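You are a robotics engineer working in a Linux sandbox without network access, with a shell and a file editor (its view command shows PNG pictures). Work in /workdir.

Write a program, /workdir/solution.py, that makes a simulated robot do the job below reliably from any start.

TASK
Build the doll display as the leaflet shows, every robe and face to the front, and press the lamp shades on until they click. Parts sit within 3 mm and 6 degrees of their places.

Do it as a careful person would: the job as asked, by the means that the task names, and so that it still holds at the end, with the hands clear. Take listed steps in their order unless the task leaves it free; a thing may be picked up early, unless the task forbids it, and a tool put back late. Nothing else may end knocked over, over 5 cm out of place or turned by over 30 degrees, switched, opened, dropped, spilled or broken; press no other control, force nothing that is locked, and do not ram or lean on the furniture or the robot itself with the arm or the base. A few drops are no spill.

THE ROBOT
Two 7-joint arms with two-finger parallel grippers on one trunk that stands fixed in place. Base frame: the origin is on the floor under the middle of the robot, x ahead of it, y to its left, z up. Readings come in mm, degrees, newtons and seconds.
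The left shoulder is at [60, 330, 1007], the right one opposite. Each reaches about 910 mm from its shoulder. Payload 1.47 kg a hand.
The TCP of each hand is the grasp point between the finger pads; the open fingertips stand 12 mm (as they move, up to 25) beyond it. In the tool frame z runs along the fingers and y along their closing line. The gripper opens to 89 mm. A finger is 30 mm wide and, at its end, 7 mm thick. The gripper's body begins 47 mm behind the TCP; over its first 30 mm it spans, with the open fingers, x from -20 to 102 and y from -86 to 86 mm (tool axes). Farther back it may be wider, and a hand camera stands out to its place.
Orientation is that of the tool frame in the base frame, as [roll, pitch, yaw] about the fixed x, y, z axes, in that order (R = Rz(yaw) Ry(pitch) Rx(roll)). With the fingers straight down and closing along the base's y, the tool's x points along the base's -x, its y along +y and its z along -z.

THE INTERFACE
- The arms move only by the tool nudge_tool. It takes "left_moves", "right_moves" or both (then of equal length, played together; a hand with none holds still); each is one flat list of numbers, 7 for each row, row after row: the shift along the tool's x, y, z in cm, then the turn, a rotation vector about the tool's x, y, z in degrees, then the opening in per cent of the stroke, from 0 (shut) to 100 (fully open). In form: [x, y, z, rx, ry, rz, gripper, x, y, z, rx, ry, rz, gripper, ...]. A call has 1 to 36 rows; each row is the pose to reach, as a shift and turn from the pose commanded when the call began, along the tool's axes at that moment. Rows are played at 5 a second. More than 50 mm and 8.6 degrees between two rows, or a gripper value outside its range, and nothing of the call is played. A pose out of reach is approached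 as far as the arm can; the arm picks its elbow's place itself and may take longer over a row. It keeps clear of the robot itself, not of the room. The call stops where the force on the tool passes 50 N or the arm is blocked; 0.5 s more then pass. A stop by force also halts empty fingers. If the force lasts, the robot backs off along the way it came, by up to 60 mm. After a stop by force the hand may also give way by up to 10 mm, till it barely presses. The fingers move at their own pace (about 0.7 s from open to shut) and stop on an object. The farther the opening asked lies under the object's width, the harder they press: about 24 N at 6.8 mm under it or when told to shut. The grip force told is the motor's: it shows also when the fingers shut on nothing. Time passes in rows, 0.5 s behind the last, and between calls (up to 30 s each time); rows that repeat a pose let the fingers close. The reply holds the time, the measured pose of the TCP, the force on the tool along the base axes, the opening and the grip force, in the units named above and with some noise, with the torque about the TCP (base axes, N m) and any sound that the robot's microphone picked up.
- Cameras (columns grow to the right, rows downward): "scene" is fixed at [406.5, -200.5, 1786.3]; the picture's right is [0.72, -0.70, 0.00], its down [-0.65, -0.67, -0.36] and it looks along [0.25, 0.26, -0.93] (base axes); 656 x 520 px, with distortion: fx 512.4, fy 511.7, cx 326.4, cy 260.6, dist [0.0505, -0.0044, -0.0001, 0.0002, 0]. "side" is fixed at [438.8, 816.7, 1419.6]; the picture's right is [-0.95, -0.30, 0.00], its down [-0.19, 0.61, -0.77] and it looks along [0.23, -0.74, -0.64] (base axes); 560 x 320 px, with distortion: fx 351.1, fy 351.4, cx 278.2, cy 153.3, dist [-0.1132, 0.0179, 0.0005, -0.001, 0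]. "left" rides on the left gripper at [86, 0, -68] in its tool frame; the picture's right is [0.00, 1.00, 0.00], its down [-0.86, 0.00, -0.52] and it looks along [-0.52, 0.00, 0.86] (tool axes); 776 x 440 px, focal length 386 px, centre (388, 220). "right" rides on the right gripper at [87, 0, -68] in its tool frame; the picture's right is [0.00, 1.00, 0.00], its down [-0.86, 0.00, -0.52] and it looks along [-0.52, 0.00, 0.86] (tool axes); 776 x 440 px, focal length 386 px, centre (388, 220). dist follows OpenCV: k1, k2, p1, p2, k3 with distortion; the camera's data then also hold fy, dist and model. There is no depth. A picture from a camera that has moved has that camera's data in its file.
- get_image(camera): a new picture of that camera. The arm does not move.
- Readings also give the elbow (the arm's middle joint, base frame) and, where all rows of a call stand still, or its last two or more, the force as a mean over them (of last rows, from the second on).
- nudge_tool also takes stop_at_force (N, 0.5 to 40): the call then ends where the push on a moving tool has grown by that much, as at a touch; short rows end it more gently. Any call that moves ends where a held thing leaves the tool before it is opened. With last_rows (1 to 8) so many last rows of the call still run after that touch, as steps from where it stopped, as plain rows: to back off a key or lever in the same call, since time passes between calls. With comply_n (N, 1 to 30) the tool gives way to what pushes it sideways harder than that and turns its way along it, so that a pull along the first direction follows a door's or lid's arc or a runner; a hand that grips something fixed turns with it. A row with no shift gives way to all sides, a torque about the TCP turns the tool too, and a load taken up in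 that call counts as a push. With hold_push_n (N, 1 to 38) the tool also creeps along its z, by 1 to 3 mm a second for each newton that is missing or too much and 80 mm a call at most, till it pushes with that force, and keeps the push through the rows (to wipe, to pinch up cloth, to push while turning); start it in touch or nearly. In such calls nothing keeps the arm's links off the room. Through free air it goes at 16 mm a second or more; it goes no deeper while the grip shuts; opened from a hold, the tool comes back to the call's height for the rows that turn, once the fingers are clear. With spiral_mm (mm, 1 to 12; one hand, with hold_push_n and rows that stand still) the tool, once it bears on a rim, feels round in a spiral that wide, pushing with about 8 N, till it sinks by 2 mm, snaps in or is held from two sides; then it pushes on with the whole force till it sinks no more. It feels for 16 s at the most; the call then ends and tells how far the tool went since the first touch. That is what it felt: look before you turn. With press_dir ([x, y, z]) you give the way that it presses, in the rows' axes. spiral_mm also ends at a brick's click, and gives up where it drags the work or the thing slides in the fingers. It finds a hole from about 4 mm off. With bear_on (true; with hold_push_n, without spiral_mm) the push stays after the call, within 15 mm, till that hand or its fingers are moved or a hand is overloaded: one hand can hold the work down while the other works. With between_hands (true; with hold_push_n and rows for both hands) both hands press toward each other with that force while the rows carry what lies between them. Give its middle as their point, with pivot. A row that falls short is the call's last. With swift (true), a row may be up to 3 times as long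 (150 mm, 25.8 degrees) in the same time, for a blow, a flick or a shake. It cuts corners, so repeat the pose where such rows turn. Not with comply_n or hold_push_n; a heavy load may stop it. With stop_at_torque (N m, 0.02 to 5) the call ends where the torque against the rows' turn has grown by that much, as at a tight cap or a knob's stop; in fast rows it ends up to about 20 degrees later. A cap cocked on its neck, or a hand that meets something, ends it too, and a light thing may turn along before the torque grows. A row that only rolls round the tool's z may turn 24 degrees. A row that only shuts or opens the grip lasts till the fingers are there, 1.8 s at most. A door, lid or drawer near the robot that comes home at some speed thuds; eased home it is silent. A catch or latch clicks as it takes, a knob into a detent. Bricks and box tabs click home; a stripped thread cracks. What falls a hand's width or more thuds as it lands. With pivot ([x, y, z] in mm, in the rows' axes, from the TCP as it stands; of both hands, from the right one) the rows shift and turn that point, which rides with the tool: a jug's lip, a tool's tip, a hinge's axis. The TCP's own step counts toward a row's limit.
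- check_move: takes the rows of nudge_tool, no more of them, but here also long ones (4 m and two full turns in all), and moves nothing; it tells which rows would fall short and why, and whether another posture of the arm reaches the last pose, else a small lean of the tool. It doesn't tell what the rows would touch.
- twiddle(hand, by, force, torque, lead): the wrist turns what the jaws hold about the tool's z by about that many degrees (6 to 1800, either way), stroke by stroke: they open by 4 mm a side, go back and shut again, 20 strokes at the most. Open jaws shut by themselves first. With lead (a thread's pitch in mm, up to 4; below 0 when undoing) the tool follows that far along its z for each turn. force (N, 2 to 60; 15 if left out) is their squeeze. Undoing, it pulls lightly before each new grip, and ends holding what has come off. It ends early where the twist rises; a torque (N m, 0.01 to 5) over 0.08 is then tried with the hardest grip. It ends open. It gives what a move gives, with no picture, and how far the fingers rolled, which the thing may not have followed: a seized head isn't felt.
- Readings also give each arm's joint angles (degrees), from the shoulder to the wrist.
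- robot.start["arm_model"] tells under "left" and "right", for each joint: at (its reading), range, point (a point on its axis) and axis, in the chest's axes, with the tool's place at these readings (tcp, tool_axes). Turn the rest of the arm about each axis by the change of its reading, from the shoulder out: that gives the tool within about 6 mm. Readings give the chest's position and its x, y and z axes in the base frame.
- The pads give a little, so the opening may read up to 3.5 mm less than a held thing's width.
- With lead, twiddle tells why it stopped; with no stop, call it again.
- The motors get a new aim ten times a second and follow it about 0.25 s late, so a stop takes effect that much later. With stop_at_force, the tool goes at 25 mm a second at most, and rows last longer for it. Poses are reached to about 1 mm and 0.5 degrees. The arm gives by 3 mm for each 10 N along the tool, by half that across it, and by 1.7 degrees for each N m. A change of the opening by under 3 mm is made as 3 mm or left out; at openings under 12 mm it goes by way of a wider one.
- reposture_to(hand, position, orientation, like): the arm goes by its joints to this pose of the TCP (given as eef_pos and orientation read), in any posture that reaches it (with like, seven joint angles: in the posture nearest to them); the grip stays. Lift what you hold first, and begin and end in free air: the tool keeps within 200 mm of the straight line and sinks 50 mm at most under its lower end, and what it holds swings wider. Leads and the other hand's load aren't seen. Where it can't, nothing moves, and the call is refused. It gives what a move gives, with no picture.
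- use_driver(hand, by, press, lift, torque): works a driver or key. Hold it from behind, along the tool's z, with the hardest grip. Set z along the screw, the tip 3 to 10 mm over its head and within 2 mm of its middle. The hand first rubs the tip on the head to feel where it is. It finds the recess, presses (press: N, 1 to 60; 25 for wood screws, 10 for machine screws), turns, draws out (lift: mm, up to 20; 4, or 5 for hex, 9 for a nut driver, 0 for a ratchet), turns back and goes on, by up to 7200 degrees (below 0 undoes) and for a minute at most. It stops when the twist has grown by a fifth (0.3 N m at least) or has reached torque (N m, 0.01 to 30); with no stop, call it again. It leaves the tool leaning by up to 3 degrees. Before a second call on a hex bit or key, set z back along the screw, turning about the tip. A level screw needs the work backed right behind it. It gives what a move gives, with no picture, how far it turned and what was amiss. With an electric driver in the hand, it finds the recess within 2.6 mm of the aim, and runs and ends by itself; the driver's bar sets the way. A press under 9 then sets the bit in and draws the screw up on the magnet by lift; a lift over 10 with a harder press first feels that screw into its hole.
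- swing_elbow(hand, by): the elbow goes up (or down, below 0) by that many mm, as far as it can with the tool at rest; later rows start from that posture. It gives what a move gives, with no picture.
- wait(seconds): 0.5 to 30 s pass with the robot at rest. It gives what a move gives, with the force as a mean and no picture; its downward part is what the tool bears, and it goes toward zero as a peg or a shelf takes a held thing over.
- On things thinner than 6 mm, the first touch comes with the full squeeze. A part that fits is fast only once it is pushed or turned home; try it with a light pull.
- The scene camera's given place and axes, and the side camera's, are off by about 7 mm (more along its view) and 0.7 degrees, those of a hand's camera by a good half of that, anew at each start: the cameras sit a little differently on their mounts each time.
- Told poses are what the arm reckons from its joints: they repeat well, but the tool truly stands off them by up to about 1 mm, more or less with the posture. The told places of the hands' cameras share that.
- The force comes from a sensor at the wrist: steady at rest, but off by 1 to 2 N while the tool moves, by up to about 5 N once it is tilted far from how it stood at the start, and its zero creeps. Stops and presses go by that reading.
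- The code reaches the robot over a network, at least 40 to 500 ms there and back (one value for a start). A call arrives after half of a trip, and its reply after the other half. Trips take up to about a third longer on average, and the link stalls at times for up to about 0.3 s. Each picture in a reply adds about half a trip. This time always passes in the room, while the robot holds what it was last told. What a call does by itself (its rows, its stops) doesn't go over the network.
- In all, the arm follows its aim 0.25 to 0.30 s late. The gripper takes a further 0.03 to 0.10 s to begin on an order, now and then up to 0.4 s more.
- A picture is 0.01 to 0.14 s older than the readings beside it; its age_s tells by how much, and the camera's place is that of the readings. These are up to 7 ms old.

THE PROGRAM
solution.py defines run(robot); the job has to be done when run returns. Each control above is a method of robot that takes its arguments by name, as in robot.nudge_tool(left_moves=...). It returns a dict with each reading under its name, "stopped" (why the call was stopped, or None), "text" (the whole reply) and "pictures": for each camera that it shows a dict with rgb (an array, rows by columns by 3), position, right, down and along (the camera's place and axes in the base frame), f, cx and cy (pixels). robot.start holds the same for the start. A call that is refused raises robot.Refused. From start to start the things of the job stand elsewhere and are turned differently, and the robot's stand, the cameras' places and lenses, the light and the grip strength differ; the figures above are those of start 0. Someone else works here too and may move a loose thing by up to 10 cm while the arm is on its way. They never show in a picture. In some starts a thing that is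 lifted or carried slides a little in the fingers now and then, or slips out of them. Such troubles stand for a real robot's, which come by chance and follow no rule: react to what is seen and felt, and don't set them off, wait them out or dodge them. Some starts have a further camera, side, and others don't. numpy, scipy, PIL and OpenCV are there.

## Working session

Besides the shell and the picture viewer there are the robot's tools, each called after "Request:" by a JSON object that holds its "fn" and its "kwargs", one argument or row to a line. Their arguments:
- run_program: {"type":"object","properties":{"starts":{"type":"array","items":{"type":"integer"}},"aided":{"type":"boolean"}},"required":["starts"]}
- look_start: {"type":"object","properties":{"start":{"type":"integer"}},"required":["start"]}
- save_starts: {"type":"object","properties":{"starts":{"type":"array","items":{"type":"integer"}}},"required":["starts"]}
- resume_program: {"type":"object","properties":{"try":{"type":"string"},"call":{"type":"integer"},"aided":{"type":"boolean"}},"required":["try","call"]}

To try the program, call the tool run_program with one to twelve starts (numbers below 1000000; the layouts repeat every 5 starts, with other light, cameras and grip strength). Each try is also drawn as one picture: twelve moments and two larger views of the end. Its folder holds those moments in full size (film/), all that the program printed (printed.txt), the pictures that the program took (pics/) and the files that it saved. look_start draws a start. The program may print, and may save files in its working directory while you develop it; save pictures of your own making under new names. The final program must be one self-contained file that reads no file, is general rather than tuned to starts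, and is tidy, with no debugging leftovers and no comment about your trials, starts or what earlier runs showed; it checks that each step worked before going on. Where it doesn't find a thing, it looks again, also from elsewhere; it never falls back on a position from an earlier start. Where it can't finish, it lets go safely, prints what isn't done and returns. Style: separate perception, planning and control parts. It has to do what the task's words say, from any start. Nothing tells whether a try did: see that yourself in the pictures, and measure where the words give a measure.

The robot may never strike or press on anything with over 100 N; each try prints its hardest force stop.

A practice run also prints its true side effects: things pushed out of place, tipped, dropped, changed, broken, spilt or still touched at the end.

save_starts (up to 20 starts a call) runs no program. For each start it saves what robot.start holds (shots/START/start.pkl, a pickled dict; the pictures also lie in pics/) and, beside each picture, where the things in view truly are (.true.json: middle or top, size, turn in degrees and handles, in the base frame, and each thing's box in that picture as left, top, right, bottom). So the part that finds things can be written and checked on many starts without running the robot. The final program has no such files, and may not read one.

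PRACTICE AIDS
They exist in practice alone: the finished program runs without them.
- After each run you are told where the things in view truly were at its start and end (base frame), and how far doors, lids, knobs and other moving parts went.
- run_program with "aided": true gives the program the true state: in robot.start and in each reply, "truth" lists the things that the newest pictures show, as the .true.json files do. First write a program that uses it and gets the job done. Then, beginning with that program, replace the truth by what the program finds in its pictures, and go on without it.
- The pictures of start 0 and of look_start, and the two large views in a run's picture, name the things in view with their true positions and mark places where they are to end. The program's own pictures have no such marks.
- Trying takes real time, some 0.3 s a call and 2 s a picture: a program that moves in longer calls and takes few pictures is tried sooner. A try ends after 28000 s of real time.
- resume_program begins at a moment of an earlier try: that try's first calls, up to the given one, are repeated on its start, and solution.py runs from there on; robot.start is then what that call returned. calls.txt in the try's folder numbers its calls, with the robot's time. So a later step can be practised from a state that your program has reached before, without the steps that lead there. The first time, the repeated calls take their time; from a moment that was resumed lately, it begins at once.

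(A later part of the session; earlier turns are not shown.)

```bash
cd /workdir && sed -n '700,830p' runs/049_start113/log.txt | cut -c1-150
```

```text
[2280 1718 c889]   insert pink tree goal [671.2 -58.4 810.7] sink 0.0
[2290 1725 c891]    nudge l 20 {'stop_at_force': 6} [671.6 -58.3 808.7] F [ 0.5 -0.5  0.5]  w36.8 stopped in row 15 (left hand): FORCE; the commanded 
[2290 1725 c891]   inserted, tool-goal [ 0.4  0.1 -2. ] F [ 0.5 -0.5  0.5]
[2293 1727 c892]    fingers 51 w51.2 [671.3 -58.3 808.2] F [ 0.1 -0.5 -0.4]
[2297 1729 c894]   look 197 l [671.3 -58.1 855.4] (-2,39) w51.2 ag102
[2297 1729 c894]   fit pink tree  [197] OK 0.87/188 d [-0.4 -0.1  0. ] [ 0.2 -0.4  0. ] at [677.2 -58.7 752.1] [ 0.1 -0.6 -1.8] 
[2297 1729 c894]   PLACED pink tree seated True turn -0.0
[2297 1729 c894] ===== inspect
[2305 1739 c901]   look 198 l [624.2 181.6 923.7] (-25,60) w88.8 ag61
[2313 1750 c908]   look 199 l [605.9  53.5 918.9] (0,62) w88.8 ag93
[2321 1758 c915]   look 200 l [610.3 -27.6 923.8] (10,60) w88.8 ag124
[2327 1763 c919]   look 201 l [717.7  71.7 976.3] (-10,40) w88.8 ag77
[2327 1763 c919]   fit dais  [199, 200, 198, 201] OK 0.73/430 d [ 0.3  0.4 -0. ] [-0.  -0.  -0.1] at [727.3  62.2 740. ] [-0.  -0.  -1.9] 
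[2328 1763 c919]   fit blue body  [201, 198, 199, 200] FAIL 0.61/294 d [-0.  -0.6 -0. ] [ 0.  -0.   0.1] at [754.7 102.8 800. ] [ 0.  -0.  -2.5] 
[2336 1763 c919]   find blue body False
[2336 1763 c919]   fit purple body  [199, 201, 200, 198] OK 0.78/355 d [-0.2  0.4 -0. ] [-0.  -0.  -0.2] at [751.7  19.8 800. ] [-0.  -0.  -1.7] 
[2337 1763 c919]   fit hatted head  [201, 198, 199, 200] FAIL 0.56/215 d [ 1.1 -0.2 -1.2] [-0.  -0.  -0.1] at [755.5 103.5 829.8] [-0.  -0.  -2.4] 
[2348 1763 c919]   find hatted head False
[2348 1763 c919]   fit crowned head  [201, 199, 200, 198] FAIL 0.60/205 d [-0.2  0.1 -0.1] [-0.  -0.  -3.6] at [751.6  19.9 830.9] [-0.  -0.  -5.4] 
[2357 1763 c919]   find crowned head False
[2357 1763 c919]   fit left shade  [198, 201, 199, 200] FAIL 0.65/364 d [ 1.3 -1.2 -2.6] [-0.  0. -0.] at [758.  170.5 847.4] [-0.  0. -2.] 
[2368 1763 c919]   find left shade True [758.1 170.7 847. ] [  0.    0.  149.4]
[2368 1763 c919]   fit right shade  [200, 201, 199, 198] FAIL 0.65/370 d [-0.   0.3 -1. ] [-0. -0. -0.] at [749.5 -47.9 849. ] [-0.  -0.  -1.8] 
[2378 1763 c919]   find right shade True [749.4 -47.9 848.9] [ 0. -0. 91.]
[2379 1763 c919]   fit right leaf  [201, 200, 199, 198] FAIL 0.68/567 d [-0.2 -0.7 -0.1] [ 0.   0.1 -0.1] at [791.9 -30.2 745.9] [ 0.  -0.  -1.6] 
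[2384 1763 c919]   find right leaf True [789.6 -30.3 746. ] [-0.   1.1 -1.5]
[2384 1763 c919]   fit left leaf  [201, 198, 199, 200] OK 0.71/599 d [ 3.9  0.3 -1.6] [-0.  -0.3  0. ] at [799.3 149.9 744.4] [-0.  -0.3 -1.7] 
[2385 1763 c919]   fit middle leaf  [201, 199, 200, 198] OK 0.77/605 d [ 2.1  0.  -2.4] [-0.  -1.3  0. ] at [798.5  60.  743.6] [-0.  -1.1 -1.8] 
[2385 1763 c919]   fit pink body  [198, 199, 200, 201] OK 0.73/199 d [-2.   0.9 -1.7] [ 0.  -0.   0.1] at [684.5 124.5 758.3] [ 0. -0. -2.] 
[2386 1763 c919]   fit yellow body  [199, 200, 198, 201] FAIL 0.67/215 d [-0.3 -0.7 -0. ] [ 0.  -0.   0.2] at [682.3  63.8 760. ] [ 0.  -0.  -1.9] 
[2398 1763 c919]   find yellow body False
[2398 1763 c919]   fit green body  [199, 200, 201, 198] FAIL 0.68/213 d [-0.3 -0.3 -0. ] [ 0. -0.  0.] at [680.3   4.3 760. ] [ 0.  -0.  -2.3] 
[2410 1763 c919]   find green body False
[2411 1763 c919]   fit left bare head  [198, 199, 201, 200] FAIL 0.62/180 d [-1.8 -1.9 -0.2] [0.  0.  0.1] at [682.8 122.7 783.8] [ 0.   0.  -1.6] 
[2420 1763 c919]   find left bare head False
[2421 1763 c919]   fit middle bare head  [199, 200, 198, 201] FAIL 0.59/165 d [-1.1 -1.6 -0.4] [ 0.  0. -0.] at [681.5  63.  783.6] [ 0.  0. -2.] 
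[2431 1763 c919]   find middle bare head True [681.3  62.9 784. ] [ 0.   0.  -6.8]
[2431 1763 c919]   fit right bare head  [200, 199, 201, 198] FAIL 0.54/155 d [-0.4  0.2  0. ] [-0. -0.  0.] at [678.9   3.1 784. ] [-0. -0. -2.] 
[2441 1763 c919]   find right bare head False
[2442 1763 c919]   fit green tree  [198, 199, 201, 200] FAIL 0.59/272 d [ 0.1 -0.5 -1.4] [ 0.  0. -0.] at [685.4 184.3 752.6] [ 0.   0.  -0.3] 
[2455 1763 c919]   find green tree False
[2456 1763 c919]   fit pink tree  [200, 199, 201, 198] FAIL 0.59/210 d [-0.3  0.3 -0.1] [-0. -0. -0.] at [677.  -58.7 753.9] [-0.  -0.  -1.9] 
[2471 1763 c919]   find pink tree True [676.9 -58.3 754. ] [ 0.   0.  -3.3]
[2471 1763 c919] ===== blue body 2
[2494 1797 c922]   look 202 l [747.4 103.  950.3] (-2,45) w34.8 ag77
[2494 1797 c922]   fit blue body  [202] OK 0.86/86 d [ 1.9 -0.7 -1.1] [ 0.9 -0.9  0.3] at [756.1 102.6 798.9] [ 0.9 -0.9 -2.4] 
[2494 1797 c922] ===== hatted head 2
[2496 1797 c923]   look 203 l [747.4 103.  950.3] (-2,45) w34.8 ag77
[2496 1797 c923]   fit hatted head  [203] OK 0.92/95 d [-0.  -0.1 -0. ] [-0.1  0.2 -1.5] at [756.1 102.5 831. ] [-0.1  0.2 -3.6] 
[2496 1797 c923] ===== crowned head 2
[2500 1801 c926]   look 204 l [746.7  18.3 937.3] (-2,45) w34.8 ag94
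[2500 1801 c926]   fit crowned head  [204] OK 0.79/96 d [-1.2  0.9 -0.4] [-0.1  0.2 -0. ] at [752.2  19.4 830.6] [-0.1  0.2 -1.8] 
[2500 1801 c926] ===== left shade 2
[2501 1801 c926]   plan left shade left (-4,45) (-2,45) left stem [757.1 171.4 850. ] 151.1 grip [ 5.4  2.8 31.7] [-180.  -45. -153.] 
[2506 1805 c929]   look 205 l [751.7 171.2 921.7] (-4,45) w43.5 ag64
[2506 1805 c929]   fit left shade  [205] OK 0.99/169 d [0.8 1.  3.3] [ 0. -0. -0.] at [758.9 171.8 850.3] [  0.    0.  149.4] 
[2510 1810 c932]   look 206 l [753.3 172.1 882.2] (-4,45) w43.5 ag67
[2510 1810 c932]   fit left shade  [206] OK 0.88/208 d [ 0.1  0.3 -0. ] [ 0.  0. -0.] at [759.1 172.1 850.3] [  0.    0.  149.4] 
[2517 1814 c934]    fingers 0 w34.8 [753.3 172.2 882. ] F [ 0.1 -0.4 -0.4]
[2523 1817 c935]   lifted [ 0.2 -0.4 -0.8]
[2524 1817 c936]   look 207 l [753.2 172.5 899.4] (-4,45) w34.8 ag65
[2524 1817 c936]   fit left shade held [207] OK 0.94/197 d [-0.3 -0.1 -1.3] [ 0.5 -0.5 -0. ] at [758.6 172.2 866.4] [  0.6  -0.6 149.4] 
[2530 1820 c939]   look 208 l [710.3 173.1 905.1] (-2,46) w34.8 ag60
[2530 1820 c939]   fit left shade held [208] OK 0.89/187 d [ 0.1 -0.1  0. ] [0.1 0.3 0. ] at [716.2 172.9 872.2] [  0.2   0.1 151.1] 
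[2530 1820 c939]   fit left stem  [208] FAIL 0.08/6 d [ 3.8 -0.7  0.1] [ 0.  0. -0.] at [760.9 170.6 787.1] [ 0.  0. -2.] 
[2530 1820 c939]   fit left stem  [208] FAIL 0.08/6 d [ 3.8 -0.7  0.1] [ 0.  0. -0.] at [760.9 170.6 787.1] [ 0.  0. -2.] 
[2530 1820 c939] PRINT left shade: the left stem isn't where it was
[2533 1823 c940]    fingers 35 w35.5 [ 450.3 -400.1 1079.7] F [ 1.2 -0.2  0.5]
[2535 1824 c941]    nudge r 2 {'stop_at_force': 8} [ 450.3 -400.1 1079.7] F [ 1.2 -0.4  0.5]  w35.5 
[2542 1830 c944]    SWING WITH LOAD
[2548 1834 c948]   look 209 r [ 537.8 -360.6 1037.3] (20,31) w88.8 ag107
[2554 1838 c952]   look 210 r [ 636.8 -346.5 1021.1] (10,45) w88.8 ag40
[2559 1842 c955]   look 211 r [ 483.1 -295.6  996.8] (30,52) w88.8 ag82
[2568 1848 c959]   look 212 r [ 510.8 -117.6 1037.7] (35,31) w88.8 ag96
[2574 1852 c962]   look 213 r [693.8 -41.1 994.9] (85,35) w88.8 ag72
[2587 1861 c967]   look 214 r [581.  -85.5 980.7] (15,55) w88.8 ag32
[2600 1869 c972]   look 215 r [655.4 174.  877.5] (0,60) w88.8 ag96
[2615 1880 c979]   look 216 r [730.9  83.5 930.8] (75,55) w88.8 ag80
[2622 1885 c983]   look 217 r [711.8 136.8 922. ] (40,40) w88.8 ag87
[2631 1890 c987]   look 218 r [688.1 174.2 900.2] (0,45) w88.8 ag67
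[2631 1890 c987]   fit dais  [215, 218, 216, 217] OK 0.93/467 d [-1.6 -3.9 -0.9] [-0.   0.  -0.3] at [726.   58.3 739.1] [-0.   0.  -2.2] 
[2631 1890 c987]   fit rack  [215, 218, 217, 216] OK 1.00/1998 d [ 0.9 -2.8 -0.9] [-0.   0.  -0.6] at [744.2 315.6 739.1] [ -0.    0.  -12.6] 
[2631 1890 c987]   fit head block  [214, 213, 210, 211] OK 0.99/931 d [-0.6  0.1 -0.3] [-0.   0.  -0.1] at [ 724.3 -210.1  739.7] [-0.  0. -0.] 
[2631 1890 c987]   fit stem block  [217, 216, 212, 211] OK 0.97/471 d [-0.6 -0.9 -0.1] [ 0.  -0.  -0.5] at [551.5 312.  739.9] [ 0.  -0.   6.7] 
[2642 1890 c987]   find left stem False
[2643 1890 c987]   find right shade True [747.  -52.3 848.1] [ 0.  -0.  87.5]
[2643 1890 c987]   find yellow body True [679.7  59.9 760. ] [ 0.   0.  -3.4]
[2644 1890 c987]   find green body True [676.7   0.8 760. ] [ 0.   0.  -0.1]
[2645 1890 c987]   find left bare head True [681.6 120.9 784. ] [ 0.   0.  -0.6]
[2645 1890 c987]   fit middle bare head  [215, 218, 213, 214] OK 0.85/220 d [ 0.4 -1.2 -0.2] [ 0.  -0.   5.6] at [679.7  59.8 783.8] [ 0.  -0.  -2.5] 
[2646 1890 c987]   find right bare head True [676.4   0.7 784. ] [ 0.   0.  -2.1]
[2647 1890 c987]   find green tree True [685.  181.8 754. ] [ 0.   0.  -1.4]
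[2673 1916 c994]   look 219 r [645.7 -50.  877.6] (0,60) w88.8 ag97
[2689 1927 c1001]   look 220 r [ 721.4 -139.9  886.1] (75,55) w88.8 ag96
[2700 1934 c1005]   look 221 r [727.9 -49.7 916.1] (0,25) w88.8 ag88
[2707 1940 c1009]   look 222 r [701.9 -87.  905.9] (40,40) w88.8 ag72
[2708 1940 c1009]   find right shade True [747.1 -52.3 848.8] [ 0.  -0.  88.6]
[2708 1940 c1009] ===== left stem 2
[2710 1940 c1010]   look 223 l [ 449.8  399.8 1080. ] (0,20) w34.8 ag134
[2711 1940 c1010]   fit left shade held [223] OK 0.90/188 d [-0.5 -0.1 -0.2] [ 0.2 -0.5  0. ] at [ 440.3  399.6 1047.6] [ 13.1 -23.1 150.4] 
[2720 1950 c1014]    SWING WITH LOAD
[2726 1954 c1017]   look 224 l [713.4 174.  899.2] (-4,46) w34.8 ag58
[2726 1954 c1017]   fit left shade held [224] OK 0.87/183 d [0.5 0.  1. ] [-0.3  0.8 -0. ] at [719.6 173.8 866.9] [ -0.2   0.6 149.4] 
[2732 1958 c1021]   look 225 l [753.4 172.  899.6] (-3,46) w34.8 ag66
[2732 1958 c1021]   fit left shade held [225] OK 0.87/182 d [-0.4  0.1  0. ] [ 0.2 -0.8  0. ] at [758.8 171.9 866.2] [  0.3  -0.7 149.5] 
[2732 1958 c1021]   insert left shade goal [753.2 172.3 883.6] sink 0.0
[2740 1963 c1023]    nudge l 23 {'stop_at_force': 6} [753.5 172.4 895.1] F [ 0.5 -0.6  0.4]  w34.8 stopped in row 8 (left hand): FORCE; the commanded 
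[2743 1965 c1024]   inserted, tool-goal [ 0.2 -0.1 19. ] F [ 0.8 -0.5 -0.8]
[2748 1967 c1027]   look 226 l [712.9 174.6 904.7] (-4,46) w34.8 ag57
[2748 1967 c1027]   fit left shade held [226] OK 0.88/184 d [ 0.4 -0.1  0.6] [-0.2  0.6 -0. ] at [719.2 174.2 872.1] [  0.    0.8 149.2] 
[2754 1972 c1031]   look 227 l [753.7 172.4 899.2] (-4,46) w34.8 ag65
[2754 1972 c1031]   fit left shade held [227] OK 0.88/183 d [-0.4  0.1 -0. ] [ 0.2 -0.7  0. ] at [759.2 172.4 865.8] [  0.1  -0.7 149.4] 
[2754 1972 c1031]   insert left shade goal [753.2 172.3 883.6] sink 0.0
[2768 1979 c1033]    nudge l 23 {'stop_at_force': 6} [753.4 172.  882.2] F [ 0.7 -0.3  0. ]  w34.8 stopped in row 19 (left hand): FORCE; the commanded
[2768 1979 c1033]   inserted, tool-goal [ 0.2 -0.3 -1.4] F [ 0.7 -0.3  0. ]
[2772 1980 c1034]    fingers 44 w44.5 [753.4 172.  882.2] F [ 0.8 -0.3 -0.6]
[2775 1982 c1036]   look 228 l [753.4 172.  919. ] (-4,46) w44.5 ag63
[2775 1982 c1036]   fit left shade  [228] OK 0.97/168 d [-0.1 -0.2  0.1] [ 0. -0.  0.] at [759.2 171.5 849. ] [  0.2   0.1 149.4] 
[2775 1982 c1036]   PLACED left shade seated False turn 0.0
[2778 1985 c1039]   look 229 l [748.7 167.5 922.5] (-2,45) w33.2 ag65
[2778 1985 c1039]   fit left stem  [229] FAIL 0.00/0 d [0. 0. 0.] [0. 0. 0.] at [756.4 167.1 787. ] [ 0.   0.  -2.4] 
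[2778 1985 c1039]   fit left stem  [229] FAIL 0.00/0 d [0. 0. 0.] [0. 0. 0.] at [756.4 167.1 787. ] [ 0.   0.  -2.4] 
[2778 1985 c1039] PRINT left stem: the left stem isn't where it was
[2780 1988 c1040]    fingers 33 w33.2 [748.7 167.4 922.5] F [ 0.7 -0.4 -0.8]
[2781 1989 c1041]    nudge l 2 {'stop_at_force': 8} [748.7 167.4 922.5] F [ 0.6 -0.4 -0.8]  w33.2 
[2784 1991 c1042]    fingers 88.8 w88.8 [ 449.5 -399.7 1079.5] F [ 1.1 -0.6  0.1]
[2785 1993 c1043]    nudge r 2 {'stop_at_force': 8} [ 449.5 -399.7 1079.6] F [ 1.1 -0.6  0.2]  w88.8 
[2791 1998 c1048]   look 230 l [ 547.7  401.3 1044.6] (0,31) w88.8 ag100
[2796 2003 c1052]   look 231 l [ 646.4  361.6 1025.4] (10,45) w88.8 ag36
[2801 2009 c1056]   look 232 l [477.3 305.9 999.1] (-10,52) w88.8 ag64
[2805 2014 c1060]   look 233 l [ 519.   161.9 1044.3] (-15,31) w88.8 ag101
```

```bash
cd /workdir && sed -n '1,137p' runs/049_start113/log.txt | cut -c1-150
```

```text
[  15   15 c6]   look 1 l [ 553.   399.  1037.4] (0,31) w88.8 ag96
[  19   20 c10]   look 2 l [ 653.3  360.3 1020.1] (10,45) w88.8 ag36
[  25   25 c14]   look 3 l [484.1 302.5 994.9] (-10,52) w88.8 ag59
[  30   30 c18]   look 4 l [ 523.5  159.2 1037.8] (-15,31) w88.8 ag97
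[  34   35 c21]   look 5 l [695.5  90.4 994.7] (-65,35) w88.8 ag89
[  43   43 c26]   look 6 l [592.9  86.5 977.8] (5,55) w88.8 ag73
[  48   43 c26]   find dais False
[  48   43 c26]   mount [ 83.3   0.5 -61.4] [-30.6   0.2  90.1]
[  60   58 c33]   look 7 r [ 551.2 -400.6 1037.5] (0,31) w88.8 ag98
[  65   62 c37]   look 8 r [ 652.3 -362.1 1020. ] (-10,45) w88.8 ag35
[  70   66 c40]   look 9 r [ 483.5 -305.   994.8] (10,52) w88.8 ag61
[  75   71 c44]   look 10 r [ 522.8 -160.9 1037.4] (15,31) w88.8 ag97
[  79   76 c47]   look 11 r [696.9 -91.4 994.4] (65,35) w88.8 ag89
[  88   84 c52]   look 12 r [592.5 -88.  977.6] (-5,55) w88.8 ag72
[  94   84 c52]   find dais True [726.   58.2 740. ] [ 0.   0.  -2.5]
[  94   84 c52]   mount [ 82.7   4.  -69.5] [-31.2  -0.3  90.2]
[  95   84 c52]   fit dais  [5, 6, 4, 2] FAIL 0.56/569 d [0.6 2.  2.2] [ 0.  -0.   0.3] at [726.5  60.2 742.2] [ 0.  -0.  -2.2] 
[ 110   84 c52]   find dais False
[ 120   84 c52]   find rack True [745.1 319.9 740. ] [  0.    0.  -11.9]
[ 133   84 c52]   find head block True [ 724.6 -210.1  740. ] [0. 0. 0.]
[ 143   84 c52]   find stem block True [552.5 316.9 740. ] [0.  0.  7.2]
[ 185   84 c52]   find step True [633.9  89.5 760.9] [-178.9  -60.1  179.5]
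[ 194   84 c52]   find blue body True [ 836.1 -155.6  740. ] [  0.    0.  -12.6]
[ 202   84 c52]   find purple body True [ 594.3 -248.4  740. ] [ 0.   0.  -2.9]
[ 203   84 c52]   find hatted head True [ 698.6 -238.1  748.4] [ 0.   0.  -6.1]
[ 204   84 c52]   find crowned head True [ 698.6 -182.2  748.4] [0.  0.  9.5]
[ 227   84 c52]   find right stem True [555.6 285.4 749. ] [0.  0.  7.2]
[ 227   84 c52]   find left stem True [547.3 339.9 749. ] [0.  0.  7.2]
[ 232   84 c52]   find left shade True [ 679.5 -381.1  740. ] [ 0.   0.  62.8]
[ 237   84 c52]   find right shade True [ 794.2 -382.9  740. ] [ 0.   0.  50.9]
[ 245   84 c52]   find right leaf True [734.5 269.5 903.6] [-179.9   -1.8   78.3]
[ 251   84 c52]   find left leaf True [755.1 372.2 903.7] [-179.2   -1.8 -102.4]
[ 258   84 c52]   find middle leaf True [735.  275.3 746. ] [ 0.  -2.7 78.2]
[ 262   84 c52]   find pink body True [ 832.8 -251.2  740. ] [ 0.   0.  19.3]
[ 264   84 c52]   find yellow body True [ 564.  -107.6  740. ] [  0.   0. -21.]
[ 268   84 c52]   find green body True [ 602.  -359.4  740. ] [ 0.  0. -1.]
[ 268   84 c52]   find left bare head True [ 750.5 -154.3  748.4] [ 0.   0.  17.9]
[ 268   84 c52]   find middle bare head True [ 750.6 -210.1  748.4] [0.  0.  2.1]
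[ 269   84 c52]   find right bare head True [ 750.5 -266.   748.4] [  0.    0.  -15.9]
[ 285   84 c52]   find green tree False
[ 303   84 c52]   find pink tree True [567.2 423.1 740. ] [ 0.   0.  19.3]
[ 321  128 c60]   look 13 l [500.4  89.6 879.6] (0,60) w88.8 ag79
[ 328  142 c67]   look 14 l [586.  186.6 888.7] (-75,55) w88.8 ag124
[ 334  153 c74]   look 15 l [586.1  90.2 923.1] (0,25) w88.8 ag85
[ 338  163 c81]   look 16 l [560.6   2.4 889. ] (60,55) w88.8 ag83
[ 356  163 c81]   find step True [552.1 106.6 755.5] [-179.    65.8 -178.6]
[ 368  191 c88]   look 17 l [623.7 272.2 879.6] (0,60) w88.8 ag81
[ 373  201 c95]   look 18 l [708.9 369.9 933.9] (-75,55) w88.8 ag81
[ 377  208 c99]   look 19 l [710.6 272.6 923.3] (0,25) w88.8 ag97
[ 381  218 c106]   look 20 l [683.6 185.4 889.1] (60,55) w88.8 ag92
[ 393  218 c106]   find right leaf True [743.8 321.1 746. ] [-0.   2.3 77.9]
[ 402  238 c113]   look 21 l [644.7 370.8 879.8] (0,60) w88.8 ag81
[ 407  249 c120]   look 22 l [730.7 466.9 889.4] (-75,55) w88.8 ag46
[ 411  256 c124]   look 23 l [731.  370.9 929.7] (0,25) w88.8 ag105
[ 415  265 c131]   look 24 l [705.  283.2 931.3] (60,55) w88.8 ag97
[ 425  265 c131]   find left leaf False
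[ 425  265 c131] ===== step 1
[ 425  265 c131]   plan step NONE
[ 425  265 c131] PRINT step: no grip suits it
[ 430  278 c132]    fingers 88.8 w88.8 [705.  283.2 931.3] F [-0.4  0.5 -0.6]
[ 431  279 c133]    nudge l 2 {'stop_at_force': 8} [705.  283.2 931.3] F [-0.4  0.5 -0.7]  w88.8 
[ 431  280 c134]    fingers 88.8 w88.8 [ 449.9 -399.9 1079.8] F [0.1 0.  0.4]
[ 432  282 c135]    nudge r 2 {'stop_at_force': 8} [ 449.9 -399.9 1079.8] F [0.1 0.  0.5]  w88.8 
[ 435  288 c140]   look 25 l [ 547.6  401.1 1044.2] (0,31) w88.8 ag101
[ 438  293 c144]   look 26 l [ 646.3  361.  1025.3] (10,45) w88.8 ag36
[ 441  299 c148]   look 27 l [477.1 306.1 999.9] (-10,52) w88.8 ag65
[ 444  304 c152]   look 28 l [ 518.6  162.4 1044.9] (-15,31) w88.8 ag101
[ 446  308 c155]   look 29 l [ 695.    95.2 1001. ] (-65,35) w88.8 ag89
[ 450  317 c160]   look 30 l [586.3  87.8 982.5] (5,55) w88.8 ag73
[ 455  325 c165]   look 31 r [ 556.7 -398.9 1037.9] (0,31) w88.8 ag96
[ 458  329 c169]   look 32 r [ 656.6 -360.4 1021.3] (-10,45) w88.8 ag36
[ 461  335 c173]   look 33 r [ 487.3 -301.1  996.5] (10,52) w88.8 ag59
[ 463  340 c177]   look 34 r [ 526.6 -157.3 1037.4] (15,31) w88.8 ag97
[ 466  344 c180]   look 35 r [696.3 -86.4 995. ] (65,35) w88.8 ag89
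[ 470  353 c185]   look 36 r [596.9 -85.9 980.1] (-5,55) w88.8 ag72
[ 477  353 c185]   find dais True [729.8  61.5 740. ] [ 0.   0.  -1.7]
[ 478  353 c185]   fit rack  [26, 25, 30, 27] OK 0.83/654 d [ 0.9 -0.7  0. ] [0. 0. 0.] at [744.7 320.4 740. ] [  0.    0.  -11.9] 
[ 478  353 c185]   fit head block  [35, 36, 32, 34] OK 0.98/811 d [-0.  -0.  -0.2] [ 0.   0.  -0.1] at [ 724.4 -210.   739.8] [ 0.   0.  -0.1] 
[ 478  353 c185]   fit stem block  [27, 26, 25, 30] OK 0.80/496 d [1.4 0.6 0. ] [-0.   0.   0.2] at [552.2 312.7 740. ] [-0.   0.   7.4] 
[ 491  353 c185]   find step True [592.3  73.9 744.3] [-1.  -0.7  0.2]
[ 491  353 c185]   fit blue body  [35, 36, 32, 33] OK 0.88/316 d [ 0.  -0.1  0. ] [-0.  -0.  -0.1] at [ 836.1 -155.6  740. ] [ -0.   -0.  -12.7] 
[ 492  353 c185]   fit purple body  [36, 33, 34, 32] OK 0.96/245 d [-0.2 -0.  -0. ] [ 0. -0.  0.] at [ 594.1 -248.4  740. ] [ 0.  -0.  -2.8] 
[ 492  353 c185]   fit hatted head  [36, 32, 34, 33] OK 0.83/192 d [-0.  -0.  -0.1] [ 0.  0. -0.] at [ 698.4 -238.   748.3] [ 0.   0.  -6.2] 
[ 493  353 c185]   fit crowned head  [36, 35, 34, 32] OK 0.89/151 d [-0.  0. -0.] [-0.  0.  0.] at [ 698.4 -182.   748.4] [-0.   0.   9.4] 
[ 493  353 c185]   fit right stem  [27, 30, 25, 28] FAIL 0.61/67 d [-0.   0.1  0. ] [-0. -0. -0.] at [555.8 285.  749. ] [-0.  -0.   7.4] 
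[ 502  353 c185]   find right stem False
[ 502  353 c185]   fit left stem  [27, 25, 30, 28] OK 0.73/72 d [-0.  0.  0.] [-0. -0.  0.] at [548.5 340.5 749. ] [-0.  -0.   7.4] 
[ 502  353 c185]   fit left shade  [32, 31, 33, 36] OK 0.97/304 d [-0.3  0.1 -0.1] [-0.  0.  0.] at [ 679.2 -381.   739.9] [-0.   0.  62.8] 
[ 502  353 c185]   fit right shade  [32, 31, 33, 36] OK 0.95/270 d [-0.5  0.1 -0.2] [-0. -0.  0.] at [ 793.7 -382.9  739.8] [-0.  -0.  50.9] 
[ 502  353 c185]   fit right leaf  [26, 25, 27, 30] OK 0.78/443 d [ 0.1  0.  -0.2] [-0.   0.7  0.2] at [744.8 320.5 745.8] [ 0.   3.  78.1] 
[ 509  353 c185]   find left leaf True [756.8 368.6 758.3] [   1.    -0.8 -102.3]
[ 509  353 c185]   fit middle leaf  [26, 30, 25, 27] OK 0.71/480 d [ 0.1 -0.2 -0. ] [-0.  -0.3  0. ] at [735.6 276.5 746. ] [-0.  -2.9 78.2] 
[ 510  353 c185]   fit pink body  [35, 32, 36, 33] OK 0.89/242 d [-0.  -0.1 -0. ] [ 0. -0. -0.] at [ 832.8 -251.3  740. ] [ 0.  -0.  19.3] 
[ 510  353 c185]   fit yellow body  [36, 35, 34, 33] OK 0.96/300 d [-0.1  0.   0.1] [-0.  -0.  -0.2] at [ 563.9 -107.6  740.1] [ -0.   -0.  -21.1] 
[ 510  353 c185]   fit green body  [33, 32, 31, 36] OK 0.94/361 d [-0.1 -0.1  0.1] [ 0. -0. -0.] at [ 601.9 -359.5  740.1] [ 0. -0. -1.] 
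[ 511  353 c185]   fit left bare head  [35, 36, 34, 32] OK 0.88/173 d [-0.2 -0.2 -0.1] [ 0. -0. -0.] at [ 750.2 -154.2  748.3] [ 0.  -0.  17.8] 
[ 512  353 c185]   fit middle bare head  [35, 36, 32, 34] OK 0.89/175 d [ 0.   0.  -0.1] [ 0.   0.  -0.1] at [ 750.2 -210.2  748.3] [0.  0.  1.9] 
[ 512  353 c185]   fit right bare head  [32, 36, 31, 33] OK 0.89/160 d [-0.   0.  -0.1] [-0. -0. -0.] at [ 750.1 -266.2  748.3] [ -0.  -0. -16.] 
[ 530  353 c185]   find green tree True [712.2 488.6 740. ] [ 0.   0.  -0.6]
[ 531  353 c185]   fit pink tree  [27, 25, 26, 28] FAIL 0.61/202 d [ 0.2  1.4 -1.5] [-0.  0. -0.] at [567.4 424.6 738.5] [-0.   0.  19.3] 
[ 555  353 c185]   find pink tree True [567.1 425.  740. ] [ 0.  0. 20.]
[ 570  395 c191]   look 37 l [480.7  75.1 879.6] (0,60) w88.8 ag94
[ 577  408 c198]   look 38 l [566.6 172.  889.1] (-75,55) w88.8 ag127
[ 582  419 c205]   look 39 l [566.3  74.7 923.3] (0,25) w88.8 ag84
[ 586  429 c212]   look 40 l [540.8 -12.4 889. ] (60,55) w88.8 ag83
[ 607  429 c212]   find step False
[ 618  459 c219]   look 41 l [644.5 370.7 880.2] (0,60) w88.8 ag81
[ 624  470 c226]   look 42 l [730.2 467.7 889.3] (-75,55) w88.8 ag47
[ 629  477 c230]   look 43 l [730.2 371.  929.3] (0,25) w88.8 ag104
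[ 634  487 c237]   look 44 l [704.5 283.2 931.6] (60,55) w88.8 ag97
[ 659  487 c237]   find left leaf False
[ 659  487 c237] ===== step 2
[ 661  487 c237]   plan step left (-90,36) (-92,35) dais [755.8  60.7 760. ] -1.7 grip [ 0.   2.6 33. ] [-180.  -35.  -90.] 
[ 674  513 c243]   look 45 l [592.   76.5 830.7] (-90,36) w66.8 ag98
[ 674  513 c243]   fit step  [45] OK 0.76/149 d [-0.2  0.5 -3.2] [0.  0.  0.2] at [592.1  74.4 741.1] [-1.  -0.7  0.4] 
[ 681  513 c243]   plan step left (-90,35) (-92,35) dais [755.8  60.7 760. ] -1.7 grip [ 0.   2.6 33. ] [-180.  -35.  -90.] 
[ 685  518 c246]   look 46 l [592.2  77.5 825.8] (-90,35) w66.8 ag99
[ 685  518 c246]   fit step  [46] OK 0.81/145 d [-0.4  0.2  1.6] [-0.  -0.   0.1] at [591.7  74.6 741.6] [-0.  -0.   0.5] 
[ 690  523 c249]   look 47 l [591.3  76.8 772.7] (-89,35) w66.8 ag100
[ 690  523 c249]   fit step  [47] OK 0.79/151 d [ 0.6 -0.8  0.7] [-0. -0. -0.] at [592.3  73.8 740.7] [-0.  -0.   0.5] 
[ 693  528 c251]    fingers 0 w56.0 [592.8  76.2 773.2] F [-0.4 -0.1 -0.5]
[ 696  530 c252]   lifted [-0.2 -0.4 -2.2]
[ 697  530 c253]   look 48 l [592.3  76.7 791.9] (-90,35) w56.0 ag100
[ 697  530 c253]   fit step held [48] OK 0.83/117 d [ 0.4 -0.   0.8] [-0.3  0.   0.2] at [592.3  74.3 759.5] [-0.2 -0.   0.8] 
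[ 703  535 c256]   look 49 l [757.7 102.2 815.2] (-92,35) w56.0 ag43
[ 703  535 c256]   fit step held [49] OK 0.85/121 d [ 0.1 -0.2  1.2] [-0.1  0.  -0.1] at [757.7  99.8 783.3] [-0.3 -0.  -1.8] 
[ 704  535 c256]   fit dais  [49] OK 0.81/139 d [-2.5 -1.3  2.1] [-0.   0.  -0.8] at [727.3  60.2 742.1] [-0.   0.  -2.5] 
[ 709  540 c260]   look 50 l [753.   60.7 809.3] (-93,35) w56.0 ag39
[ 709  540 c260]   fit step held [50] OK 0.85/120 d [-0.  -0.4  1. ] [-0.1  0.  -0. ] at [752.9  58.3 777.3] [-0.2  0.1 -2.4] 
[ 710  540 c260]   fit dais  [49, 50] OK 0.81/303 d [0.  0.4 2.1] [-0.  0.  0.] at [727.4  60.6 742.1] [-0.   0.  -2.5] 
[ 710  540 c260]   insert step goal [753.4  61.4 793.1] sink 0.0
[ 716  547 c262]    nudge l 24 {'stop_at_force': 6} [753.7  61.5 794.8] F [-0.7  0.1 -1.7]  w56.0 stopped in row 15 (left hand): FORCE; the commanded 
[ 716  547 c262]   inserted, tool-goal [0.3 0.1 1.7] F [-0.7  0.1 -1.7]
[ 718  549 c263]    fingers 67 w67.5 [753.6  61.4 795.1] F [-0.4 -0.4 -0.3]
[ 720  551 c265]   look 51 l [753.1  61.1 848.3] (-93,34) w67.5 ag37
[ 721  551 c265]   fit step  [51] OK 0.77/153 d [-0.8  1.   0.1] [-0.2 -0.   0.2] at [752.7  60.3 761.8] [-0.6  0.3 -2.3] 
[ 721  551 c265]   PLACED step seated True turn 0.0
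```

```bash
cd /workdir && cat src/4_scene.py
```

```text
def located(base, local):
    """The pose in the room of one that is given relative to a base."""
    return local if base is None else base.pose @ local


def foot_first(pose, point):
    """The pose of a leaf that fell from a point. Its ends look alike, but it comes down on its foot."""
    upended = pose @ Pose(153.8 * UP, rotation('xyz', 180, 0, 0))
    return min(pose, upended, key=lambda pose: np.hypot(*(pose.p - point)[:2]) + 3 * pose.p[2])


class Thing:
    """A thing in the room. Its pose is kept relative to its base: a thing that bears it, an arm, or None."""

    def __init__(self, name, kind, holder=None, support=None, seat=None):
        self.name, self.kind, self.shape = name, kind, kind.shape
        self.holder, self.support, self.seat = holder, support, seat
        self.base, self.local, self.seated, self.clicked = None, None, False, False
        self.origin = None  # the base and the pose on it from which it was last lifted
        self.missed = None  # where it should have been, while it hasn't been seen again from close by

    @property
    def known(self):
        return self.local is not None and (not isinstance(self.base, Thing) or self.base.known)

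    @property
    def held(self):
        return self.base is not None and not isinstance(self.base, Thing)

    @property
    def pose(self):
        return located(self.base, self.local)

    @property
    def source(self):
        """Its pose where it last rested."""
        return located(*self.origin) if self.held else self.pose

    @property
    def middle(self):
        return self.pose(self.shape.centre)

    @property
    def top(self):
        return self.pose(self.shape.points)[:, 2].max()

    @property
    def root(self):
        return self.base.root if isinstance(self.base, Thing) else self

    @property
    def home(self):
        """Where the leaflet wants it. It faces halfway between its support's front and the display's."""
        base, front = self.support.pose, self.support.root.pose.yaw
        return Pose.upright(base(self.seat), front + wrap(base.yaw - front) / 2 * (self.support.kind.symmetry == 1))

    @property
    def turn(self):
        """How far it is turned from the leaflet's way."""
        return 0 if self.kind.symmetry == SPINS else wrap(self.pose.yaw - self.home.yaw, 360 / self.kind.symmetry)

    @property
    def entered(self):
        """Whether it sticks in its seat, all the way or not."""
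        if not (self.known and self.support and self.base is self.support):
            return False
        off = self.local.p - self.seat
        return np.hypot(*off[:2]) < 3 and off[2] < self.kind.entry - 3 and self.pose.tilt < 10

    @property
    def done(self):
        fast = self.clicked or self.kind is not SHADE
        return self.entered and self.seated and fast and abs(self.turn) < 3 and self.pose.tilt < UPRIGHT

    def put(self, pose, base):
        self.base, self.local, self.seated = base, pose if base is None else base.pose.inverse() @ pose, False

    def miss(self):
        """Notes that it isn't where it should be. If it has left the fingers, its place is unknown."""
        self.missed, self.seated = self.middle if self.missed is None else self.missed, False
        if self.held:
            self.base = self.local = None

    def seat_near(self, pose):
        """The nearest place at which it could stand properly on its base."""
        if self.base is None:
            return np.array([*pose.p[:2], TABLE])
        seats = [self.seat] if self.base is self.support else [hole.p for hole in self.base.kind.holes]
        return min(self.base.pose(seats), key=lambda seat: np.linalg.norm(seat - pose.p))

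    def seen_at(self, pose):
        """Takes a measured pose. If it stands properly its height is known, and what bears it must have moved along."""
        self.put(pose, self.base)
        if self.held or pose.tilt > 3 + self.kind.play:
            return
        off = pose.p - self.seat_near(pose)
        if abs(off[2]) > 3.5 or np.hypot(*off[:2]) > 8:
            return
        tip = -np.degrees(pose.R[2, 0]) if self.kind.play else 0
        pose = Pose(pose.p, rotation('ZY', pose.yaw, tip))
        if self.base:
            period = 360 / self.kind.symmetry
            turn = wrap(pose.yaw - self.base.pose.yaw, period)
            if self.base is self.support:
                pose = pose @ Pose.upright((0, 0, 0), self.base.pose.yaw + turn - pose.yaw)
            root = self.root
            root.local = root.local.shifted(off * (1, 1, 0)).turned(turn * (self.kind is STEP) * UP, pose.p)
        self.put(pose.shifted(-off[2] * UP), self.base)
        self.seated = True

    def rests_on(self, other):
        return isinstance(self.base, Thing) and (self.base is other or self.base.rests_on(other))


class Scene:
    """Where the things are, as far as the pictures have shown."""
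    # The share of its edges that a thing has to show: where it is expected, elsewhere, and to end a search.
    FAIR, GOOD, SURE = 0.5, 0.6, 0.7

    def __init__(self):
        self.things = {name: Thing(name, kind) for name, kind in FIXTURES.items()}
        holes = {name: iter(kind.holes) for name, kind in FIXTURES.items()}
        for name, kind, holder, support, seat in LEAFLET:
            thing = self.things[name] = Thing(name, kind, self.things.get(holder), self.things[support], seat)
            if holder:
                thing.base, thing.local = thing.holder, next(holes[holder])
        self.dais, self.parts = self.things['dais'], [self.things[name] for name, *_ in LEAFLET]

    def bodies(self, without=None, bearing=True):
        """The shapes and poses of the known things at rest, less one of them and, unless bearing, what it bears."""
        return [(thing.shape, thing.pose) for thing in self.things.values()
                if thing.known and not thing.root.held and thing is not without
                and (bearing or not thing.rests_on(without))]

    def held_by(self, arm):
        return next((thing for thing in self.parts if thing.base is arm), None)

    def free_holes(self, thing):
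        """The poses in a thing's holder at which no other thing stands."""
        taken = [other.pose.p for other in self.parts
                 if other.known and other.base is thing.holder and other is not thing]
        holes = [thing.holder.pose @ hole for hole in thing.holder.kind.holes]
        return [hole for hole in holes if all(np.linalg.norm(p - hole.p) > 15 for p in taken)]

    def stack(self, thing):
        """A thing and all that it bears."""
        return [other for other in self.things.values() if other is thing or (other.known and other.rests_on(thing))]

    def load(self, thing, pose=Pose()):
        """A thing's shape and those of all that it bears, each with its pose."""
        return [(thing.shape, pose)] + [body for other in self.things.values() if other.base is thing and other.local
                                        for body in self.load(other, pose @ other.local)]

    @staticmethod
    def best_views(shape, pose, views, count=4):
        """The nearest views that have a shape at this pose in sight, all from the same hand."""
        middle = pose(shape.centre)
        views = [view for view in views if view.shows(middle, -0.7 * shape.radius if shape.radius > 45 else 5)]
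        views.sort(key=lambda view: np.linalg.norm(view.camera.p - middle))
        mount = max((view.mount for view in views), key=[view.mount for view in views[:count]].count, default=None)
        return [view for view in views if view.mount is mount][:count]

    def in_sight(self, thing, views):
        """Whether the views should show enough of a thing to tell where it is."""
        samples = sum(len(Outline(thing.shape, thing.pose, view, self.bodies(thing)).points) for view in views)
        return samples > 30 * max(1, thing.shape.radius / 70)

    def fit(self, thing, shape, guess, views, reach=3., rise=1., lean=0.05, method=Fit):
        """A pose near a guess: within about reach sideways, rise upward and lean in degrees."""
        turn = min(10., np.degrees(reach / shape.radius))
        if guess.tilt > 8:
            return method(shape, guess, views, [reach] * 3 + [turn, turn, 3 * turn], self.bodies(thing), guess.R)
        slack = [reach, reach, rise, lean, max(lean, thing.kind.play), turn]
        return method(shape, guess, views, slack, self.bodies(thing), guess.R, (0, 0, 0))

    def accept(self, thing, fit, least=FAIR):
        shown = fit.score > least and fit.count >= 20
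        if shown:
            thing.seen_at(fit.pose)
        return shown

    def track(self, thing, views, least=FAIR, **slack):
        """Corrects a thing's pose by the views; tells whether they show it there."""
        return self.accept(thing, self.fit(thing, thing.shape, thing.pose, views, method=simplest_fit, **slack), least)

    def track_held(self, thing, view):
        """The same for a thing in the fingers. It may slide down in them, but it can't come nearer to the camera.

        A leaf hangs plumb, so it takes strong signs to believe that it has turned; seen edge on, it gives none.
        """
        pivot = thing.pose.inverse()(view.tool.p + 8 * view.tool.R[:, 2]) * UP
        lean, before = 4 if thing.shape.radius < 45 else 1, thing.pose(pivot)
        slack, habits = [3, 1, 3, lean, 1.5 * lean, lean], {}
        if thing.kind is LEAF:
            edge_on = abs(thing.pose.inverse()(view.camera.p)[0]) < 8
            slack[1], habits = 0.5, dict(doubt=1 if edge_on else 0.15, slides=(4, 8, 12))
        fit = simplest_fit(thing.shape, thing.pose, [view], slack, (), view.tool.R, pivot, **habits)
        shown = self.accept(thing, fit)
        away = unit(before - view.camera.p)
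        thing.put(thing.pose.shifted(max(0, (before - thing.pose(pivot)) @ away) * away), thing.base)
        return shown

    def respin(self, thing, views):
        """Finds out anew which way a small thing faces."""
        if thing.kind.symmetry < SPINS and thing.shape.radius < 45:
            thing.seen_at(best_spin(thing.shape, thing.pose, views, self.bodies(thing)))

    def merit(self, thing, shape, pose, reach, views):
        """How well the views agree with a shape near a guess (0 to 1), and the pose at which they do.

        A leaning pose counts less, and so does one by the leaflet, whose drawings look like the things.
        """
        views = self.best_views(shape, pose, views)
        if not views:
            return 0, pose
        pose = self.fit(thing, shape, pose, views, reach).pose
        if shape.marks and shape.radius < 45:
            pose = best_spin(shape, pose, views[:3], self.bodies(thing))
        fit = self.fit(thing, shape, pose, views, reach / 3)
        return fit.score * min(1., fit.count / 30) - 0.04 * (pose.tilt > 5) - 0.1 * (pose.p[0] > NEAR[1]), fit.pose

    def guesses(self, thing, shape, last, views):
        """Groups of (pose, base) at which a thing may be, each with how far it may be off; the likelier first."""
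        if last:
            yield [last], 2.5
        if thing.holder and thing.holder.known:
            yield [(hole, thing.holder) for hole in self.free_holes(thing)], 2.5
        if thing.origin and thing.support.known:
            yield [(thing.home, thing.support)], 2.5
        if thing.origin and thing.kind is LEAF:
            yield [(thing.home @ Pose((x, 0, 14), rotation('xyz', 0, -lean, 0)), None)
                   for x, lean in ((0, 11), (7, 16))], 5
        known, rough = self.bodies(thing), 4 + shape.radius / 15
        ground = Terrain(known if thing.support else [])
        variants = [Pose()] + [Pose((0, y, 0)) for y in (-25, 25) if thing.kind is STEP]
        variants += [] if thing.support else [Pose.upright((0, 0, 0), 180)]
        for strip in () if thing.holder else (NEAR, FAR):
            poses = propose(shape, views, known, ground, strip, False, thing.missed)
            yield [(pose @ variant, None) for pose in poses for variant in variants], rough
        if thing.support:
            yield [(pose, None) for pose in propose(shape, views, known, ground, NEAR, True, thing.missed)], rough

    def find(self, thing, views):
        """Looks for a thing where it was, then all over the views; tells whether it was found."""
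        load = self.load(thing)
        shape = assembly(load) if len(load) > 1 else thing.shape
        if thing.known and not self.best_views(shape, thing.pose, views):
            return False
        last, thing.local = (thing.pose, thing.base) if thing.known else None, None
        found = [(self.GOOD, None, None)]
        for group, reach in self.guesses(thing, shape, last, views):
            found += [(*self.merit(thing, shape, pose, reach, views), base) for pose, base in group]
            merit, pose, base = max(found, key=lambda entry: entry[0])
            if merit > self.SURE and thing.missed is None and pose.tilt < 8:
                break
        if pose:
            thing.base = base
            thing.seen_at(foot_first(pose, thing.missed) if thing.kind is LEAF and thing.missed is not None else pose)
        elif last:
            thing.put(*last)
        return pose is not None

    def confirm(self, thing, views):
        """Tells whether a thing clearly still stands where it stood. Its pose changes no more than the views demand."""
        views = self.best_views(thing.shape, thing.pose, views) if thing.seated else []
        if views:
            self.respin(thing, views[:3])
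        return bool(views) and self.track(thing, views, self.SURE, reach=2.)

    def update(self, views):
        """Brings the things in sight up to date, but for the parts that are done."""
        for thing in self.things.values():
            if not (thing.root.held or thing.done or self.confirm(thing, views)):
                self.find(thing, views)
```

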